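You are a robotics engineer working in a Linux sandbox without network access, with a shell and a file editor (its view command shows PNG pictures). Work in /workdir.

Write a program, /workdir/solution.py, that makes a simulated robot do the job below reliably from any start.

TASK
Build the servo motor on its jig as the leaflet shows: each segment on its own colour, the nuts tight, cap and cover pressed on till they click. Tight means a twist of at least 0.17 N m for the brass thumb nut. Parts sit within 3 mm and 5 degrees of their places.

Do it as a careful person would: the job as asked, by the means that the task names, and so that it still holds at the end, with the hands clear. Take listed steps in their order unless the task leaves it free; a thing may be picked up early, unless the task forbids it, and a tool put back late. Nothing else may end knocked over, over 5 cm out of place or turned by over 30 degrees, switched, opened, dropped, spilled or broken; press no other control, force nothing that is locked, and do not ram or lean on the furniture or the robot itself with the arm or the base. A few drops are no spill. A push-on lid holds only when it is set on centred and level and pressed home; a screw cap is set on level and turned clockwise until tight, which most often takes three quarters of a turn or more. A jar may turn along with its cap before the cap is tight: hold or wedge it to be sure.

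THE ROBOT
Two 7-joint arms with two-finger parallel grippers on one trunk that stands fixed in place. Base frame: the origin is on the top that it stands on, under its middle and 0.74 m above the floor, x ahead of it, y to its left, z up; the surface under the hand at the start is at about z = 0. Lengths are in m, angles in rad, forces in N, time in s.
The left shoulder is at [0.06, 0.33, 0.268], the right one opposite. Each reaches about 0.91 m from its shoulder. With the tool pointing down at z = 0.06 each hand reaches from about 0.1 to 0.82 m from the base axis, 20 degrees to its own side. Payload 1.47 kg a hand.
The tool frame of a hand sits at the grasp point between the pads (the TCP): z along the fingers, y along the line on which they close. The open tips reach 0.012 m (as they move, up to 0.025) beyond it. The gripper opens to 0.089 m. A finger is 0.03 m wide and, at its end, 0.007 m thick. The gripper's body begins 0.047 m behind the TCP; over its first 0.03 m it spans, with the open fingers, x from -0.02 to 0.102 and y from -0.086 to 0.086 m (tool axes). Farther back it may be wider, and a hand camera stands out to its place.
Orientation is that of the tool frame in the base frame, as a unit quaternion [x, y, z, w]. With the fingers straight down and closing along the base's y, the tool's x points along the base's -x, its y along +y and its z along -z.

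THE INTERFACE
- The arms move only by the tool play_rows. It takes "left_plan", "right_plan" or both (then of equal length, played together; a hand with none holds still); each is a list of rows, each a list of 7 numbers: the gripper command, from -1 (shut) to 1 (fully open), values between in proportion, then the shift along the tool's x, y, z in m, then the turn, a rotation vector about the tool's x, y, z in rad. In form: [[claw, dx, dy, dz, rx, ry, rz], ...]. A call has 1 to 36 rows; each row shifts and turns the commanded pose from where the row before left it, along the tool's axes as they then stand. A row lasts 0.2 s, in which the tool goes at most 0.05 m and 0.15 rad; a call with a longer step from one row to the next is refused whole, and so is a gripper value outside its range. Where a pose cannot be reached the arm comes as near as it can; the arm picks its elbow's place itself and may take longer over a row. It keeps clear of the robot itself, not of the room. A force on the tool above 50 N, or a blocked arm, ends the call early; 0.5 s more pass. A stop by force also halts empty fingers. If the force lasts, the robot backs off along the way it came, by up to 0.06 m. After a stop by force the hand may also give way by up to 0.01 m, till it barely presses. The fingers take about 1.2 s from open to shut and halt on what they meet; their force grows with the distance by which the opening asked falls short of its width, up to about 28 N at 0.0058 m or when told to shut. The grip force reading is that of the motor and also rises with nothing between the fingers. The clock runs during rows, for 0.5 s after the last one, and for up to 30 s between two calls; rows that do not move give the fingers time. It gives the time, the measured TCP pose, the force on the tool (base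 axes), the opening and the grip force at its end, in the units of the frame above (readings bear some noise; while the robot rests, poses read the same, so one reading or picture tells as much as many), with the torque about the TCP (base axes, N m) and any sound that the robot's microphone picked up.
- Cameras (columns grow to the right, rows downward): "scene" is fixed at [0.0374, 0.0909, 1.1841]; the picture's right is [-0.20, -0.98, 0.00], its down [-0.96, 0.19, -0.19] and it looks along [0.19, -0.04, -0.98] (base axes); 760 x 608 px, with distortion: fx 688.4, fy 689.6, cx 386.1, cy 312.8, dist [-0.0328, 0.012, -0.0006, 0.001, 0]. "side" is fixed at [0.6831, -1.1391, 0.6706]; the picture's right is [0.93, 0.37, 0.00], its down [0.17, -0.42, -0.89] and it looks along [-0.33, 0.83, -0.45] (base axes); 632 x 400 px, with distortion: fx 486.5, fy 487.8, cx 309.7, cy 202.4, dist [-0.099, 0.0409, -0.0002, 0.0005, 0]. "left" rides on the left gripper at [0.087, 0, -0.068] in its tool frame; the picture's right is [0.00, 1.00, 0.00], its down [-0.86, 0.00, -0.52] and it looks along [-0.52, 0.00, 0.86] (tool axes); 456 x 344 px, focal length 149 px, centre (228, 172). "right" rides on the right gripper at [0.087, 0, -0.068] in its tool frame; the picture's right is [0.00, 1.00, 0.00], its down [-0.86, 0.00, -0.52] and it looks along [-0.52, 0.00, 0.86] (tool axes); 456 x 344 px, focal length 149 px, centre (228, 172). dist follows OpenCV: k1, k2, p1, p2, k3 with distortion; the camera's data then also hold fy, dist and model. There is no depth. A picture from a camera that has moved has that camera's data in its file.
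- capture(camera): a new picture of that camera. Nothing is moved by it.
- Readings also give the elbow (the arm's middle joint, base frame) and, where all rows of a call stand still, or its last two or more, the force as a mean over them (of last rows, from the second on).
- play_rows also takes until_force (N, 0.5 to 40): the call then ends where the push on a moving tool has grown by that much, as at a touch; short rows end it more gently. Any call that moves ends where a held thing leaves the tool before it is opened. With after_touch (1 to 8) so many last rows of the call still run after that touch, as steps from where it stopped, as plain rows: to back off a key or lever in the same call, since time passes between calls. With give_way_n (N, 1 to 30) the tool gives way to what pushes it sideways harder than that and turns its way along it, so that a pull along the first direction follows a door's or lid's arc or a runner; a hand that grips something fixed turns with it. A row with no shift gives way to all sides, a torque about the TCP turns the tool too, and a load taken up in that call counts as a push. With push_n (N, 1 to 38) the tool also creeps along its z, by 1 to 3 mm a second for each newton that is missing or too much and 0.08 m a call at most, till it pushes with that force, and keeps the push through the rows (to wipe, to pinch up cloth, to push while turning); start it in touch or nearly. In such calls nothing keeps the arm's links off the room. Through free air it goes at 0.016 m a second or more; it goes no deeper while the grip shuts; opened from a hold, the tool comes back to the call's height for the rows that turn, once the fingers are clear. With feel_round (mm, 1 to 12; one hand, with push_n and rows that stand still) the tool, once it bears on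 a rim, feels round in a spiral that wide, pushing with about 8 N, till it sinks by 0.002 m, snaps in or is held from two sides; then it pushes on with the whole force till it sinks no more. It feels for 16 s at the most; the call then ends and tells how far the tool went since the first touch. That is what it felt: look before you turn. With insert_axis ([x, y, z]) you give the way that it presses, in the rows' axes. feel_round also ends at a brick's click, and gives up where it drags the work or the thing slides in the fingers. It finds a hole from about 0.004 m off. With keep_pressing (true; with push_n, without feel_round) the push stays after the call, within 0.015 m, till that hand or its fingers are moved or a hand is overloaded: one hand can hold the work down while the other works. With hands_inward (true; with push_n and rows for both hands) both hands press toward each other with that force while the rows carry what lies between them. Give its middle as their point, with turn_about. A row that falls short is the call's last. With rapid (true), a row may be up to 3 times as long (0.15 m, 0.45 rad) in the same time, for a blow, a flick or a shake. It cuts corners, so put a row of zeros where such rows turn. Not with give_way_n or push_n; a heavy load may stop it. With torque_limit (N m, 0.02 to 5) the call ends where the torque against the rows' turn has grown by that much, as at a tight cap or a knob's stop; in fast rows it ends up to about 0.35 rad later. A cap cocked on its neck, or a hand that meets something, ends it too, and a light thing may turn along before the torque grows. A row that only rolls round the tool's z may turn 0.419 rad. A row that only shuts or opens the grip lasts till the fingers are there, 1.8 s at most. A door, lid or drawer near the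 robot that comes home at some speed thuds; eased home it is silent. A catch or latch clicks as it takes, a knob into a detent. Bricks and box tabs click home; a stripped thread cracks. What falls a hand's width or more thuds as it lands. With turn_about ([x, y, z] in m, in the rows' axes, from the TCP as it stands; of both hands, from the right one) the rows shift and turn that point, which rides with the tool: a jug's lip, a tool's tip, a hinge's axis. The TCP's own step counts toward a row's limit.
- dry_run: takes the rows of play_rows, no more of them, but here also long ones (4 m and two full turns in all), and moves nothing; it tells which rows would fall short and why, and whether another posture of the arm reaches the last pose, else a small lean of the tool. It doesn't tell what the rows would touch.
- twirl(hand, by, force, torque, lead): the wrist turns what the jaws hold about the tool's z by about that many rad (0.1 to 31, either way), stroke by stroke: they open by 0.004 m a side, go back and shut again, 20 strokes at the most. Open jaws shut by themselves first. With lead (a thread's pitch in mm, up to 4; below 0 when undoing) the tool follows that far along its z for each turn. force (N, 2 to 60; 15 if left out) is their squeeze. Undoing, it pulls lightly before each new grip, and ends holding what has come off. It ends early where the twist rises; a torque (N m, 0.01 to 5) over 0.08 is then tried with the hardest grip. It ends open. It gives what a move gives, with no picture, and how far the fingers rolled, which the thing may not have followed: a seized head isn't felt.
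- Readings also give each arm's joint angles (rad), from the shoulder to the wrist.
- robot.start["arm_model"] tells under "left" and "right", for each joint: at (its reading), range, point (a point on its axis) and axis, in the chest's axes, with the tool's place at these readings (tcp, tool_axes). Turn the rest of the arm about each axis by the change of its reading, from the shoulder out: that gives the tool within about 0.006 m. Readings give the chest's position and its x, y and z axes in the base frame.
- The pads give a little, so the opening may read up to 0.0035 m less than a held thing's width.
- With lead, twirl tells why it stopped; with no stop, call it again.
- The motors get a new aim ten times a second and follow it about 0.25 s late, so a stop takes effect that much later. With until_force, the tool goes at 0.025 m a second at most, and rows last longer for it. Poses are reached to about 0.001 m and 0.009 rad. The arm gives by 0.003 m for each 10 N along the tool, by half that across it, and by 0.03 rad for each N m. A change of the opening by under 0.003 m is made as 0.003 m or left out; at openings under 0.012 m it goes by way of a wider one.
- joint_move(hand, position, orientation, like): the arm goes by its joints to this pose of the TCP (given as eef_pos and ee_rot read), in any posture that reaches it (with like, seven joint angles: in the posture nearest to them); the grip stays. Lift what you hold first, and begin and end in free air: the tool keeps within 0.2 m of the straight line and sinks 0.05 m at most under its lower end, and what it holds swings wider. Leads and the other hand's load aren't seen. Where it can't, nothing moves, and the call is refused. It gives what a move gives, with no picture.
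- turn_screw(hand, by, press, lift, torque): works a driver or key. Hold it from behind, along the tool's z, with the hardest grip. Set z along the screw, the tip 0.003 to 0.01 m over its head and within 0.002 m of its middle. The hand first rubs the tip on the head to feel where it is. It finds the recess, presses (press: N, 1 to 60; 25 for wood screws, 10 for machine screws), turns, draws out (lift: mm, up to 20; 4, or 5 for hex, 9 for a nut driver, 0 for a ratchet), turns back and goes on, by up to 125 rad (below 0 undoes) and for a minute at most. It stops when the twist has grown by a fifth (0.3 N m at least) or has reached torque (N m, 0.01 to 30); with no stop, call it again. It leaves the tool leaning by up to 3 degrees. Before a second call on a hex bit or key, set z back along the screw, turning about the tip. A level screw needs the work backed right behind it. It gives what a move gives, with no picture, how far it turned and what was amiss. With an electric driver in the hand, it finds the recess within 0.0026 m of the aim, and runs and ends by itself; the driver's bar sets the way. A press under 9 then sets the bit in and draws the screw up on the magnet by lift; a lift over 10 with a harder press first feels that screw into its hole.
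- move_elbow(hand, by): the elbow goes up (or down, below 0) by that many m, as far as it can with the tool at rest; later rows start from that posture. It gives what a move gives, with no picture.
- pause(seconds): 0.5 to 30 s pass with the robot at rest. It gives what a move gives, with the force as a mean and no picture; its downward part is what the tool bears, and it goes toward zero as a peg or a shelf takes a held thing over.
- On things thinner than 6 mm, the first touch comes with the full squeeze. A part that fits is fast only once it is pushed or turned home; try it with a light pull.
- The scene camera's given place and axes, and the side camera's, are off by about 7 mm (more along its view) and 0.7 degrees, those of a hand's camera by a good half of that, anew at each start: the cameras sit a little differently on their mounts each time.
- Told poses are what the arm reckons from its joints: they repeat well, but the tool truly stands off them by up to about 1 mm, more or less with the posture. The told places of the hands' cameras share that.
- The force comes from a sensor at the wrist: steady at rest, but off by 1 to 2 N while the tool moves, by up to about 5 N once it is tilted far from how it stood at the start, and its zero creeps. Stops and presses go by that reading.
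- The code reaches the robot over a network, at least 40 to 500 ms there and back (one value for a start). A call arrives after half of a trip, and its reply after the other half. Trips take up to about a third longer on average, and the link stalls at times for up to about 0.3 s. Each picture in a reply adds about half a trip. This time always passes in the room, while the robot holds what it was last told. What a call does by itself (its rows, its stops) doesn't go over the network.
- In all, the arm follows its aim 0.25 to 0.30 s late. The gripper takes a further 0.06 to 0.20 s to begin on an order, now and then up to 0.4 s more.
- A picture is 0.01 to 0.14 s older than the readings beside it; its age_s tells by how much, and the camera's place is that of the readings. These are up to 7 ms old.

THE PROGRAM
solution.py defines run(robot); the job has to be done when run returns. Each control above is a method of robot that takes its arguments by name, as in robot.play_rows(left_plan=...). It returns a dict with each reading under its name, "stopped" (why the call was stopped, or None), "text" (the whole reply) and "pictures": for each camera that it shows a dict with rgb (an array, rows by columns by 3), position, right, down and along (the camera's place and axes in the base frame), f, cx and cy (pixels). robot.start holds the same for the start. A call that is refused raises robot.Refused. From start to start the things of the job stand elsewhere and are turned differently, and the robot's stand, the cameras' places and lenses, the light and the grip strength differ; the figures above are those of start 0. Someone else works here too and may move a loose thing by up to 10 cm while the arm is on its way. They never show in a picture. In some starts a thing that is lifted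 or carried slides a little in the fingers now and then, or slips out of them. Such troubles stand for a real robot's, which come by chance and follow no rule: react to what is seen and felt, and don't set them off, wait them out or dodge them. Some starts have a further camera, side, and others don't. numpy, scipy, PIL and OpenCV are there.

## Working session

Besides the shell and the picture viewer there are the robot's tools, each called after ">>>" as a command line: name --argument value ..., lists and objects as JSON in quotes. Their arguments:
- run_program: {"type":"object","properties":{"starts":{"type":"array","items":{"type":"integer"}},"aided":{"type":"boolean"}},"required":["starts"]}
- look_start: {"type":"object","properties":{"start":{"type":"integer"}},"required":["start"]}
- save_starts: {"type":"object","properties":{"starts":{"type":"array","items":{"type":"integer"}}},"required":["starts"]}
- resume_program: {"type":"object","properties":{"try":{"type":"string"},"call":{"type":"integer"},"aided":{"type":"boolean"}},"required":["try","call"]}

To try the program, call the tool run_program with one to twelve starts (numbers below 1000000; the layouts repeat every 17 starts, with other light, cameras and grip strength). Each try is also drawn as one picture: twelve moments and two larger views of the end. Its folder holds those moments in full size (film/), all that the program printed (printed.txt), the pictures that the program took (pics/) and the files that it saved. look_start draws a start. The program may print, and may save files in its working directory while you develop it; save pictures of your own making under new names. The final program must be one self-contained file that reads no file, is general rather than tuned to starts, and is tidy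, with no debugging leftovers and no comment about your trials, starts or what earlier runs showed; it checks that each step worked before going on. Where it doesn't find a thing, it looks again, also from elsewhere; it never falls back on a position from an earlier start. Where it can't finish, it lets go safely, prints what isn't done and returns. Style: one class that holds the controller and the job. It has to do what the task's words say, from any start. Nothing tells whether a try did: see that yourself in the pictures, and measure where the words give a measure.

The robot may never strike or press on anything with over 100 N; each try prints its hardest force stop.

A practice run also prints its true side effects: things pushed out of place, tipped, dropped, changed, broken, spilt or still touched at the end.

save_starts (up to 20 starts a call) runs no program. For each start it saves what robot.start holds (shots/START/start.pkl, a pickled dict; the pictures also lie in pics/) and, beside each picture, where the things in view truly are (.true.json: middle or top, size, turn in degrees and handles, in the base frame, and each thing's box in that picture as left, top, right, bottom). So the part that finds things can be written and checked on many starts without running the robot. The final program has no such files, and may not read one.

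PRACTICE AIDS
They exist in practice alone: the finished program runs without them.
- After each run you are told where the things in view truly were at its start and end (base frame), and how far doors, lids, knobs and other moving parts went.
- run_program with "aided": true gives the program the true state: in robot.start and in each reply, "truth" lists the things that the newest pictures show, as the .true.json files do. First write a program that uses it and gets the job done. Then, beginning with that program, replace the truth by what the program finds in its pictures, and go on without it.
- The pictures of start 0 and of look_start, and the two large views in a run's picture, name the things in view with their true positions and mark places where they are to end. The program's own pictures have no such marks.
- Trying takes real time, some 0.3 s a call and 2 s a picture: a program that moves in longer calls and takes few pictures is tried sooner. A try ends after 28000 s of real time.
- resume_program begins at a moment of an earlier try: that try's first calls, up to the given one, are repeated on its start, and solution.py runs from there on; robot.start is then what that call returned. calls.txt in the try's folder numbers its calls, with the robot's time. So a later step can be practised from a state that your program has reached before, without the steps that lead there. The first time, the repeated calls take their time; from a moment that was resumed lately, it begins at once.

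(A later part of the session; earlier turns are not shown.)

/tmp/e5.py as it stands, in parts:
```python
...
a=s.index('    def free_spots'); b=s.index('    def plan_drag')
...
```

>>> run_program --starts '[7012,7013,7014,7015,7016,7017,7018,7019]'

```text
start 7012: the program ran to its end; ended at 1933 s after 633 calls; force stops 0; side effects: none; picture: runs/061_start7012/film.png
truly, at the start (base frame, m): motor bearing middle [0.219, 0.23, 0.005], turned 40.0 degrees; motor bearing middle [0.361, 0.411, 0.005], turned 145.0 degrees; yellow stator segment middle [0.374, 0.261, 0.026], turned 163.0 degrees; green stator segment middle [0.441, 0.046, 0.026], turned 25.0 degrees; red stator segment middle [0.447, 0.418, 0.026], turned -63.0 degrees; yellow stator segment middle [0.311, 0.313, 0.026], turned 4.0 degrees; green stator segment middle [0.508, 0.536, 0.026], turned -144.0 degrees; red stator segment middle [0.516, 0.318, 0.026], turned -69.0 degrees; orange bus ring middle [0.61, 0.403, 0.005], turned 76.0 degrees; blue stator housing middle [0.496, -0.274, 0.034], turned -108.0 degrees; servo rotor middle [0.295, -0.183, 0.07], turned 100.0 degrees; front shield middle [0.37, -0.482, 0.014], turned -80.0 degrees; brown lip seal middle [0.248, -0.414, 0.005], turned 142.0 degrees; black shaft spacer middle [0.264, -0.047, 0.005], turned 165.0 degrees; toothed pulley middle [0.2, -0.481, 0.011], turned 1.0 degrees; brass thumb nut middle [0.201, -0.315, 0.007], turned 118.0 degrees
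truly, at the end (base frame, m): motor bearing middle [0.34, 0.05, 0.097], turned 32.0 degrees; motor bearing middle [0.34, 0.05, 0.033], turned 116.0 degrees; yellow stator segment middle [0.34, 0.081, 0.054], turned 90.0 degrees; green stator segment middle [0.313, 0.065, 0.054], turned 149.0 degrees; red stator segment middle [0.367, 0.065, 0.054], turned 31.0 degrees; yellow stator segment middle [0.34, 0.018, 0.054], turned -90.0 degrees; green stator segment middle [0.367, 0.034, 0.054], turned -30.0 degrees; red stator segment middle [0.312, 0.034, 0.054], turned -150.0 degrees; orange bus ring middle [0.34, 0.05, 0.08], turned 15.0 degrees; blue stator housing middle [0.34, 0.05, 0.062], turned -59.0 degrees; servo rotor middle [0.34, 0.05, 0.099], turned 119.0 degrees; front shield middle [0.336, 0.057, 0.105], turned 31.0 degrees; brown lip seal middle [0.341, 0.05, 0.119], turned -111.0 degrees; black shaft spacer middle [0.341, 0.05, 0.131], turned 139.0 degrees; toothed pulley middle [0.341, 0.05, 0.147], turned 111.0 degrees; brass thumb nut middle [0.313, 0.003, 0.112], turned 164.0 degrees
the shield is no longer where it was seen

start 7013: the program ran to its end; ended at 1857 s after 677 calls; force stops 0; side effects: none; picture: runs/061_start7013/film.png
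truly, at the start (base frame, m): motor bearing middle [0.242, -0.107, 0.005], turned -3.0 degrees; motor bearing middle [0.409, 0.1, 0.005], turned -56.0 degrees; yellow stator segment middle [0.581, 0.128, 0.026], turned -137.0 degrees; green stator segment middle [0.135, 0.037, 0.026], turned 17.0 degrees; red stator segment middle [0.119, 0.1, 0.026], turned 88.0 degrees; yellow stator segment middle [0.239, 0.052, 0.026], turned 109.0 degrees; green stator segment middle [0.392, -0.134, 0.026], turned 150.0 degrees; red stator segment middle [0.344, 0.103, 0.026], turned -65.0 degrees; orange bus ring middle [0.224, 0.234, 0.005], turned 3.0 degrees; blue stator housing middle [0.198, -0.448, 0.034], turned -110.0 degrees; servo rotor middle [0.355, -0.404, 0.07], turned -113.0 degrees; front shield middle [0.479, -0.612, 0.014], turned -171.0 degrees; brown lip seal middle [0.194, -0.272, 0.005], turned 31.0 degrees; black shaft spacer middle [0.42, -0.5, 0.005], turned -119.0 degrees; toothed pulley middle [0.334, -0.531, 0.011], turned -53.0 degrees; brass thumb nut middle [0.342, -0.469, 0.007], turned -132.0 degrees
truly, at the end (base frame, m): motor bearing middle [0.339, -0.25, 0.097], turned -34.0 degrees; motor bearing middle [0.34, -0.25, 0.033], turned -130.0 degrees; yellow stator segment middle [0.339, -0.282, 0.054], turned -89.0 degrees; green stator segment middle [0.367, -0.265, 0.054], turned -31.0 degrees; red stator segment middle [0.367, -0.234, 0.054], turned 30.0 degrees; yellow stator segment middle [0.34, -0.219, 0.054], turned 91.0 degrees; green stator segment middle [0.313, -0.234, 0.054], turned 149.0 degrees; red stator segment middle [0.313, -0.266, 0.054], turned -149.0 degrees; orange bus ring middle [0.34, -0.25, 0.08], turned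 92.0 degrees; blue stator housing middle [0.34, -0.251, 0.062], turned -146.0 degrees; servo rotor middle [0.34, -0.25, 0.099], turned -83.0 degrees; front shield middle [0.348, -0.25, 0.105], turned -90.0 degrees; brown lip seal middle [0.34, -0.25, 0.119], turned 0.0 degrees; black shaft spacer middle [0.34, -0.25, 0.131], turned -74.0 degrees; toothed pulley middle [0.34, -0.25, 0.147], turned -8.0 degrees; brass thumb nut middle [0.313, -0.203, 0.112], turned -179.0 degrees

start 7014: the program ran to its end; ended at 1865 s after 757 calls; force stops 0; side effects: none; picture: runs/061_start7014/film.png
truly, at the start (base frame, m): motor bearing middle [0.407, 0.021, 0.005], turned -63.0 degrees; motor bearing middle [0.083, -0.063, 0.005], turned -129.0 degrees; yellow stator segment middle [0.306, 0.001, 0.026], turned 96.0 degrees; green stator segment middle [0.191, -0.115, 0.026], turned 174.0 degrees; red stator segment middle [0.2, 0.095, 0.026], turned 165.0 degrees; yellow stator segment middle [0.232, 0.344, 0.026], turned -80.0 degrees; green stator segment middle [0.178, 0.207, 0.026], turned -4.0 degrees; red stator segment middle [0.26, 0.261, 0.026], turned 41.0 degrees; orange bus ring middle [0.294, 0.124, 0.005], turned 145.0 degrees; blue stator housing middle [0.106, -0.542, 0.034], turned -34.0 degrees; servo rotor middle [0.385, -0.13, 0.07], turned -141.0 degrees; front shield middle [0.422, -0.55, 0.014], turned 165.0 degrees; brown lip seal middle [0.139, -0.13, 0.005], turned 32.0 degrees; black shaft spacer middle [0.185, -0.393, 0.005], turned -119.0 degrees; toothed pulley middle [0.386, -0.431, 0.011], turned 89.0 degrees; brass thumb nut middle [0.14, -0.041, 0.007], turned -79.0 degrees
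truly, at the end (base frame, m): motor bearing middle [0.29, -0.15, 0.033], turned -35.0 degrees; motor bearing middle [0.29, -0.15, 0.097], turned -98.0 degrees; yellow stator segment middle [0.289, -0.119, 0.054], turned 89.0 degrees; green stator segment middle [0.317, -0.166, 0.054], turned -28.0 degrees; red stator segment middle [0.317, -0.135, 0.054], turned 30.0 degrees; yellow stator segment middle [0.29, -0.181, 0.054], turned -92.0 degrees; green stator segment middle [0.262, -0.135, 0.054], turned 150.0 degrees; red stator segment middle [0.262, -0.166, 0.054], turned -151.0 degrees; orange bus ring middle [0.29, -0.15, 0.08], turned 130.0 degrees; blue stator housing middle [0.29, -0.15, 0.062], turned 41.0 degrees; servo rotor middle [0.29, -0.15, 0.099], turned 174.0 degrees; front shield middle [0.299, -0.15, 0.105], turned -90.0 degrees; brown lip seal middle [0.29, -0.15, 0.119], turned 7.0 degrees; black shaft spacer middle [0.29, -0.15, 0.131], turned -45.0 degrees; toothed pulley middle [0.29, -0.15, 0.147], turned 149.0 degrees; brass thumb nut middle [0.263, -0.103, 0.112], turned -54.0 degrees
the red segment does not go into its place
the yellow segment slipped out of the fingers

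start 7015: the program ran to its end; ended at 2193 s after 936 calls; force stops 0; side effects: none; picture: runs/061_start7015/film.png
truly, at the start (base frame, m): motor bearing middle [0.28, 0.157, 0.005], turned 7.0 degrees; motor bearing middle [0.576, 0.392, 0.005], turned 139.0 degrees; yellow stator segment middle [0.452, -0.075, 0.026], turned -147.0 degrees; green stator segment middle [0.364, 0.114, 0.026], turned 107.0 degrees; red stator segment middle [0.595, 0.237, 0.026], turned -89.0 degrees; yellow stator segment middle [0.429, 0.235, 0.026], turned 67.0 degrees; green stator segment middle [0.444, 0.068, 0.026], turned -117.0 degrees; red stator segment middle [0.354, 0.258, 0.026], turned 124.0 degrees; orange bus ring middle [0.241, 0.349, 0.005], turned 91.0 degrees; blue stator housing middle [0.466, -0.335, 0.034], turned -77.0 degrees; servo rotor middle [0.388, -0.154, 0.07], turned 81.0 degrees; front shield middle [0.358, -0.533, 0.014], turned 126.0 degrees; brown lip seal middle [0.221, -0.044, 0.005], turned -16.0 degrees; black shaft spacer middle [0.329, -0.308, 0.005], turned -49.0 degrees; toothed pulley middle [0.289, -0.219, 0.011], turned -34.0 degrees; brass thumb nut middle [0.16, 0.016, 0.007], turned 172.0 degrees
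truly, at the end (base frame, m): motor bearing middle [0.34, -0.05, 0.033], turned -6.0 degrees; motor bearing middle [0.34, -0.05, 0.097], turned 83.0 degrees; yellow stator segment middle [0.34, -0.082, 0.054], turned -91.0 degrees; green stator segment middle [0.313, -0.034, 0.054], turned 150.0 degrees; yellow stator segment middle [0.34, -0.019, 0.054], turned 92.0 degrees; green stator segment middle [0.368, -0.066, 0.054], turned -30.0 degrees; red stator segment middle [0.313, -0.066, 0.054], turned -150.0 degrees; orange bus ring middle [0.341, -0.05, 0.08], turned 91.0 degrees; blue stator housing middle [0.34, -0.05, 0.062], turned -50.0 degrees; servo rotor middle [0.34, -0.05, 0.099], turned 81.0 degrees; front shield middle [0.336, -0.057, 0.105], turned 150.0 degrees; brown lip seal middle [0.34, -0.05, 0.119], turned -154.0 degrees; black shaft spacer middle [0.341, -0.05, 0.131], turned -4.0 degrees; toothed pulley middle [0.34, -0.05, 0.147], turned -20.0 degrees; brass thumb nut middle [0.394, -0.05, 0.112], turned 98.0 degrees; brass thumb nut middle [0.313, -0.097, 0.112], turned 26.0 degrees
the bearing slipped out of the fingers
the red segment slipped out of the fingers
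the red segment slipped out of the fingers
the red segment does not go into its place
the housing slipped out of the fingers
the shield does not go into its place

start 7016: the program ran to its end; ended at 1647 s after 605 calls; force stops 0; side effects: none; picture: runs/061_start7016/film.png
truly, at the start (base frame, m): motor bearing middle [0.345, 0.307, 0.005], turned 130.0 degrees; motor bearing middle [0.388, 0.076, 0.005], turned 179.0 degrees; yellow stator segment middle [0.309, 0.062, 0.026], turned -165.0 degrees; green stator segment middle [0.518, 0.11, 0.026], turned 69.0 degrees; red stator segment middle [0.26, 0.384, 0.026], turned -138.0 degrees; yellow stator segment middle [0.211, -0.091, 0.026], turned -58.0 degrees; green stator segment middle [0.411, -0.016, 0.026], turned -14.0 degrees; red stator segment middle [0.461, -0.012, 0.026], turned 98.0 degrees; orange bus ring middle [0.165, 0.035, 0.005], turned -131.0 degrees; blue stator housing middle [0.272, -0.414, 0.034], turned -169.0 degrees; servo rotor middle [0.381, -0.54, 0.07], turned -129.0 degrees; front shield middle [0.569, -0.512, 0.014], turned -87.0 degrees; brown lip seal middle [0.423, -0.612, 0.005], turned -66.0 degrees; black shaft spacer middle [0.125, -0.481, 0.005], turned -142.0 degrees; toothed pulley middle [0.463, -0.466, 0.011], turned -108.0 degrees; brass thumb nut middle [0.165, -0.255, 0.007], turned -144.0 degrees
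truly, at the end (base frame, m): motor bearing middle [0.34, -0.15, 0.033], turned 113.0 degrees; motor bearing middle [0.34, -0.15, 0.097], turned 164.0 degrees; yellow stator segment middle [0.34, -0.118, 0.054], turned 90.0 degrees; green stator segment middle [0.313, -0.134, 0.054], turned 151.0 degrees; yellow stator segment middle [0.341, -0.182, 0.054], turned -92.0 degrees; green stator segment middle [0.368, -0.166, 0.054], turned -30.0 degrees; red stator segment middle [0.313, -0.166, 0.054], turned -150.0 degrees; orange bus ring middle [0.34, -0.15, 0.08], turned -115.0 degrees; blue stator housing middle [0.34, -0.15, 0.062], turned -139.0 degrees; servo rotor middle [0.34, -0.149, 0.099], turned -69.0 degrees; front shield middle [0.349, -0.15, 0.105], turned -90.0 degrees; brown lip seal middle [0.34, -0.149, 0.119], turned 10.0 degrees; black shaft spacer middle [0.34, -0.15, 0.131], turned -51.0 degrees; toothed pulley middle [0.34, -0.149, 0.147], turned -63.0 degrees; brass thumb nut middle [0.313, -0.103, 0.112], turned -89.0 degrees; brass thumb nut middle [0.313, -0.197, 0.112], turned 116.0 degrees

start 7017: the program ran to its end; ended at 1935 s after 789 calls; force stops 0; side effects: none; picture: runs/061_start7017/film.png
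truly, at the start (base frame, m): motor bearing middle [0.137, 0.043, 0.005], turned 131.0 degrees; motor bearing middle [0.525, 0.108, 0.005], turned -122.0 degrees; yellow stator segment middle [0.607, 0.217, 0.026], turned -96.0 degrees; green stator segment middle [0.379, 0.033, 0.026], turned -25.0 degrees; red stator segment middle [0.339, 0.351, 0.026], turned -80.0 degrees; yellow stator segment middle [0.438, -0.141, 0.026], turned -62.0 degrees; green stator segment middle [0.46, 0.245, 0.026], turned 102.0 degrees; red stator segment middle [0.468, -0.286, 0.026], turned -128.0 degrees; orange bus ring middle [0.292, 0.045, 0.005], turned -94.0 degrees; blue stator housing middle [0.408, -0.448, 0.034], turned -98.0 degrees; servo rotor middle [0.211, -0.323, 0.07], turned 168.0 degrees; front shield middle [0.448, -0.592, 0.014], turned 72.0 degrees; brown lip seal middle [0.324, -0.267, 0.005], turned -156.0 degrees; black shaft spacer middle [0.288, -0.529, 0.005], turned -179.0 degrees; toothed pulley middle [0.285, -0.444, 0.011], turned -110.0 degrees; brass thumb nut middle [0.287, -0.039, 0.007], turned -96.0 degrees
truly, at the end (base frame, m): motor bearing middle [0.34, -0.15, 0.033], turned -107.0 degrees; yellow stator segment middle [0.339, -0.182, 0.054], turned -90.0 degrees; green stator segment middle [0.367, -0.166, 0.054], turned -29.0 degrees; red stator segment middle [0.313, -0.166, 0.054], turned -152.0 degrees; yellow stator segment middle [0.34, -0.118, 0.054], turned 89.0 degrees; green stator segment middle [0.312, -0.134, 0.054], turned 152.0 degrees; red stator segment middle [0.367, -0.134, 0.054], turned 30.0 degrees; orange bus ring middle [0.34, -0.15, 0.08], turned -107.0 degrees; blue stator housing middle [0.34, -0.15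, 0.062], turned -42.0 degrees; servo rotor middle [0.34, -0.15, 0.099], turned -161.0 degrees; front shield middle [0.336, -0.157, 0.105], turned 150.0 degrees; brown lip seal middle [0.34, -0.15, 0.119], turned -36.0 degrees; black shaft spacer middle [0.341, -0.15, 0.131], turned -102.0 degrees; toothed pulley middle [0.34, -0.15, 0.147], turned -50.0 degrees; brass thumb nut middle [0.313, -0.197, 0.112], turned -141.0 degrees; brass thumb nut middle [0.394, -0.15, 0.112], turned 118.0 degrees
the green segment slipped out of the fingers
the yellow segment slipped out of the fingers

start 7018: the program ran to its end; ended at 2501 s after 1054 calls; force stops 0; side effects: none; picture: runs/061_start7018/film.png
truly, at the start (base frame, m): motor bearing middle [0.343, 0.197, 0.005], turned -10.0 degrees; motor bearing middle [0.131, 0.117, 0.005], turned 112.0 degrees; yellow stator segment middle [0.352, 0.036, 0.026], turned -113.0 degrees; green stator segment middle [0.21, 0.027, 0.026], turned 85.0 degrees; red stator segment middle [0.286, 0.148, 0.026], turned 143.0 degrees; yellow stator segment middle [0.337, 0.418, 0.026], turned -22.0 degrees; green stator segment middle [0.291, 0.06, 0.026], turned -157.0 degrees; red stator segment middle [0.094, 0.017, 0.026], turned -14.0 degrees; orange bus ring middle [0.488, 0.237, 0.005], turned -95.0 degrees; blue stator housing middle [0.102, -0.121, 0.034], turned 17.0 degrees; servo rotor middle [0.385, -0.033, 0.07], turned -18.0 degrees; front shield middle [0.567, -0.397, 0.014], turned 43.0 degrees; brown lip seal middle [0.357, -0.355, 0.005], turned 61.0 degrees; black shaft spacer middle [0.211, -0.3, 0.005], turned 130.0 degrees; toothed pulley middle [0.23, -0.393, 0.011], turned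 8.0 degrees; brass thumb nut middle [0.142, -0.233, 0.007], turned 89.0 degrees
truly, at the end (base frame, m): motor bearing middle [0.29, -0.1, 0.033], turned -97.0 degrees; yellow stator segment middle [0.29, -0.132, 0.054], turned -89.0 degrees; green stator segment middle [0.317, -0.116, 0.054], turned -29.0 degrees; red stator segment middle [0.263, -0.116, 0.054], turned -151.0 degrees; yellow stator segment middle [0.29, -0.068, 0.054], turned 90.0 degrees; green stator segment middle [0.262, -0.084, 0.054], turned 151.0 degrees; orange bus ring middle [0.29, -0.1, 0.08], turned -125.0 degrees; blue stator housing middle [0.29, -0.1, 0.062], turned -58.0 degrees; servo rotor middle [0.29, -0.1, 0.099], turned -30.0 degrees; front shield middle [0.286, -0.107, 0.105], turned 150.0 degrees; brown lip seal middle [0.29, -0.099, 0.119], turned 112.0 degrees; black shaft spacer middle [0.29, -0.1, 0.131], turned 160.0 degrees; toothed pulley middle [0.29, -0.1, 0.147], turned 67.0 degrees; brass thumb nut middle [0.263, -0.147, 0.112], turned 67.0 degrees; brass thumb nut middle [0.344, -0.1, 0.112], turned -175.0 degrees; brass thumb nut middle [0.263, -0.053, 0.112], turned 153.0 degrees
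the green segment does not go into its place
the yellow segment has been knocked out of its place
the fingers did not close on the yellow segment
the fingers did not close on the yellow segment
the yellow segment is not to be felt where it was seen
the fingers did not close on the yellow segment
the fingers did not close on the yellow segment
the fingers did not close on the nut
the nut is no longer where it was seen

start 7019: the program ran to its end; ended at 2153 s after 814 calls; force stops 0; side effects: none; picture: runs/061_start7019/film.png
truly, at the start (base frame, m): motor bearing middle [0.259, 0.122, 0.005], turned -167.0 degrees; motor bearing middle [0.295, 0.198, 0.005], turned 71.0 degrees; yellow stator segment middle [0.415, 0.018, 0.026], turned 165.0 degrees; green stator segment middle [0.448, 0.19, 0.026], turned 91.0 degrees; red stator segment middle [0.43, 0.329, 0.026], turned 62.0 degrees; yellow stator segment middle [0.242, 0.403, 0.026], turned 79.0 degrees; green stator segment middle [0.381, 0.406, 0.026], turned -144.0 degrees; red stator segment middle [0.37, 0.271, 0.026], turned -104.0 degrees; orange bus ring middle [0.57, 0.267, 0.005], turned 140.0 degrees; blue stator housing middle [0.375, -0.366, 0.034], turned 30.0 degrees; servo rotor middle [0.239, -0.033, 0.07], turned 1.0 degrees; front shield middle [0.388, -0.528, 0.014], turned 46.0 degrees; brown lip seal middle [0.455, -0.113, 0.005], turned -157.0 degrees; black shaft spacer middle [0.57, -0.36, 0.005], turned 13.0 degrees; toothed pulley middle [0.26, -0.473, 0.011], turned -14.0 degrees; brass thumb nut middle [0.163, -0.437, 0.007], turned -155.0 degrees
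truly, at the end (base frame, m): motor bearing middle [0.34, -0.1, 0.097], turned -173.0 degrees; motor bearing middle [0.34, -0.1, 0.033], turned 86.0 degrees; yellow stator segment middle [0.34, -0.069, 0.054], turned 89.0 degrees; green stator segment middle [0.367, -0.115, 0.054], turned -32.0 degrees; red stator segment middle [0.367, -0.084, 0.054], turned 31.0 degrees; yellow stator segment middle [0.34, -0.132, 0.054], turned -90.0 degrees; green stator segment middle [0.313, -0.084, 0.054], turned 149.0 degrees; red stator segment middle [0.312, -0.115, 0.054], turned -148.0 degrees; orange bus ring middle [0.34, -0.1, 0.08], turned 80.0 degrees; blue stator housing middle [0.34, -0.1, 0.062], turned 74.0 degrees; servo rotor middle [0.34, -0.1, 0.099], turned 7.0 degrees; front shield middle [0.336, -0.107, 0.105], turned 150.0 degrees; brown lip seal middle [0.34, -0.1, 0.119], turned 140.0 degrees; black shaft spacer middle [0.34, -0.1, 0.131], turned 153.0 degrees; toothed pulley middle [0.34, -0.1, 0.147], turned 67.0 degrees; brass thumb nut middle [0.313, -0.053, 0.112], turned -26.0 degrees
the nut is no longer where it was seen
the nut is no longer where it was seen
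the fingers did not close on the cover
the fingers did not close on the cover
```

```bash
cd /workdir; cmp final.py solution.py && echo same; ls runs/061_start7018 runs/061_start7018/film; cat tools/un.py | head -60
```

```text
same
runs/061_start7018:
calls.txt
film
film.png
pics
printed.txt
solution.py

runs/061_start7018/film:
00_0s.png
01_46s.png
02_129s.png
03_206s.png
04_326s.png
05_500s.png
06_777s.png
07_961s.png
08_1189s.png
09_1526s.png
10_2196s.png
11_2501s.png
"""sheet of an unaided run's own pictures round a point: un.py RUN x y z r first last [size] [maxheight]"""
import sys; sys.path[:0]=['/workdir','/workdir/tools']
from job import *
import glob,json
def uload(f,mount=np.zeros(6)):
    j=json.load(open(f[:-3]+'json')); j['rgb']=cv2.imread(f)[:,:,::-1]; return make_view(j,mount)
def pics(d,a=1,b=99999): return [f for f in sorted(glob.glob(f'/workdir/runs/{d}/pics/*.png'),key=lambda f:int(f.split('/')[-1].split('_')[0])) if a<=int(f.split('/')[-1].split('_')[0])<=b]
def ucrop(f,xyz,r,size=200):
    v=uload(f); px=project(v,np.array([xyz]))[0]; h=min(250,int(r*v.f/max(.03,(np.array(xyz)-v.position)@v.axes[2]))+1)
    im=cv2.copyMakeBorder(cv2.imread(f),400,400,400,400,0); x,y=(np.clip(px,-100,[550,440])+400).astype(int)
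    im=cv2.resize(im[y-h:y+h,x-h:x+h],(size,size),interpolation=cv2.INTER_CUBIC); cv2.putText(im,f.split('/')[-1][:-4],(2,12),0,.4,(255,255,0),1); return im
def sheet(ims,cols,out='/workdir/v/a.png'):
    ims=ims+[0*ims[0]]*(-len(ims)%cols); cv2.imwrite(out,np.vstack([np.hstack(ims[i:i+cols]) for i in range(0,len(ims),cols)]))
if __name__=='__main__':
    d=sys.argv[1]; x,y,z,r=map(float,sys.argv[2:6]); a,b=map(int,sys.argv[6:8]); size=int(sys.argv[8]) if len(sys.argv)>8 else 200; mh=float(sys.argv[9]) if len(sys.argv)>9 else 9
    fs=[f for f in pics(d,a,b) if np.linalg.norm(np.array(json.load(open(f[:-3]+'json'))['position'])-(x,y,z))<mh]
    sheet([ucrop(f,(x,y,z),r,size) for f in fs],max(1,1280//size)); print(len(fs))
import pickle,time
np.set_printoptions(precision=1,suppress=True,linewidth=200)
def hand_of(f): return f.split('_')[-1][:-4]
def ubuilder(d,cls=ServoBuilder):
    """state after get_bearings, redone on a run's own pictures"""
    fs=pics(d); n=int(d.split('start')[1])%17
    b=cls(Record(start=pickle.load(open(f'/workdir/shots/{n}/start.pkl','rb')),Refused=KeyError))
    q=list(fs); b.used=[]
    def nxt(): f=q.pop(0); v=uload(f,b.mounts[hand_of(f)]); b.used.append(v); return v
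    def vr(hand,xy,st,back=0):
        out=[]
        while len(out)<5 and hand_of(q[0])==hand and norm(np.array(json.load(open(q[0][:-3]+'json'))['position'][:2])-xy)<.16: out.append(nxt())
        return out
    b.move=lambda *a:True; b.park=lambda h:0; b.survey=lambda:[nxt() for _ in range(16)]; b.views_round=vr
    b.get_bearings(); return b
def V(b,d,a,c=None): return [uload(f,b.mounts[hand_of(f)]) for f in pics(d,a,c or a)]
def show(ps): return [(p.kind+'L'*(p.model is not SHAPES[p.kind]),*(p.pose[:2]*1000).round().astype(int).tolist(),round(p.foot*1000),round(p.score,2)) for p in ps]
def fits(view,kind,xy,foot=0):
    views=seen_from([view],foot); out=[]
    for model in attitudes(kind,True):
        pose,score=settle(views,model,np.array(xy),cluttered=True)
        n,ag=fit_edges(views,model.rims,pose,(3*MM,3*MM,10*DEG*bool(model.period)),(4,3,2,1.5),swell=0.5)
        out.append(('L' if model is not SHAPES[kind] else 'S',round(score,2),round(float(match(views,model,n[None,:3])[0]),2),round(ag,2),(n[:3]*[1000,1000,1/DEG]).round().tolist()))
    return out
def overlay(view,model,pose,foot=0,size=250,r=.045,mk=None):
    v=seen_from([view],foot)[0]; c=np.r_[pose[:2],model.top/2]; px=project(v,c[None])[0]; h=r*v.f/((c-v.position)@v.axes[2]); s=size/2/h
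    M=np.array([[s,0,size/2-s*px[0]],[0,s,size/2-s*px[1]]])
    src=np.clip(v.raw[:,:,::-1],0,255).astype('u1') if mk is None else np.dstack([mask(v,m) for m in mk])
    im=cv2.warpAffine(src,M,(size,size),flags=cv2.INTER_CUBIC)
    for pts,col in [(silhouette(v,placed(model.outline,pose),model.middle),(255,0,255))]+[(placed(p,pose),(255,255,0)) for _,p in model.marks]:
        for q in project(v,pts): cv2.circle(im,tuple((M@np.r_[q,1]).round().astype(int).tolist()),1,col,-1)
    return im
```

View /workdir/runs/061_start7018/film.png

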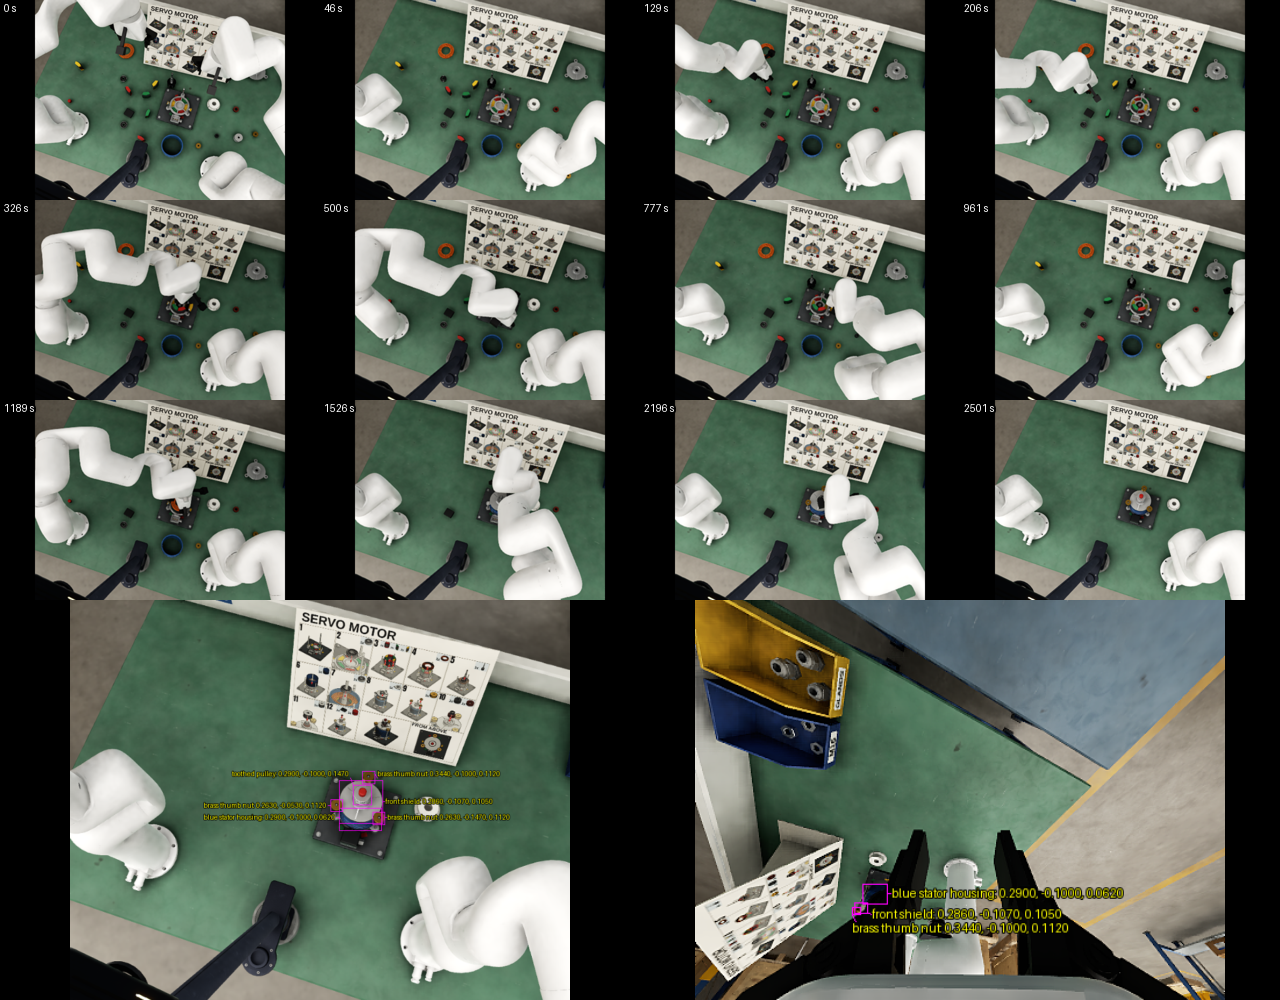

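```bash
cd /workdir; cat > tools/ends.py <<'E'
"""last film frame of each try of a run: ends.py RUN"""
import sys,glob,cv2,numpy as np
ims=[]
for d in sorted(glob.glob(f'/workdir/runs/{sys.argv[1]}_*')):
    im=cv2.imread(sorted(glob.glob(d+'/film/*.png'))[-1])
    im=cv2.resize(im,(400,320),interpolation=cv2.INTER_AREA); cv2.putText(im,d[-4:],(4,16),0,.6,(0,255,255),2); ims.append(im)
ims+=[0*ims[0]]*(-len(ims)%4)
cv2.imwrite('/workdir/v/a.png',np.vstack([np.hstack(ims[i:i+4]) for i in range(0,len(ims),4)]))
E
python3 tools/ends.py 061; for d in runs/061_*; do echo $d $(grep -c -i click $d/calls.txt); done; tail -12 runs/061_start7019/calls.txt | cut -c1-250
```

```text
runs/061_start7012 0
runs/061_start7013 0
runs/061_start7014 0
runs/061_start7015 0
runs/061_start7016 0
runs/061_start7017 0
runs/061_start7018 0
runs/061_start7019 0
803 2129.1 s play_rows
804 2130.7 s play_rows
805 2132.0 s joint_move
806 2133.9 s play_rows
807 2135.8 s play_rows
808 2138.7 s play_rows
809 2142.0 s play_rows
810 2143.5 s play_rows
811 2145.4 s play_rows
812 2147.8 s play_rows
813 2150.2 s joint_move
814 2152.7 s joint_move
```

View /workdir/v/a.png

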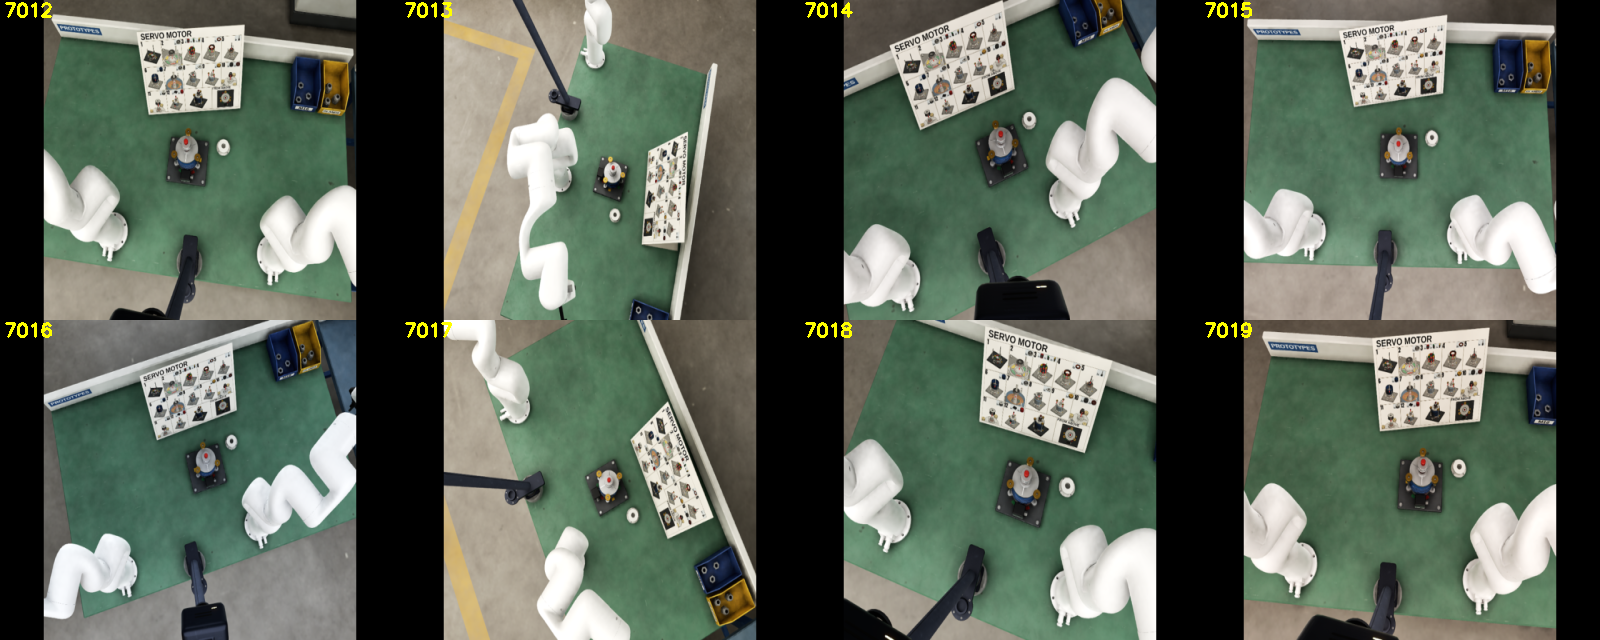

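```bash
cd /workdir; cp -r src src_v10; cp final.py v/final_v10.py
```

```text
(no output)
```

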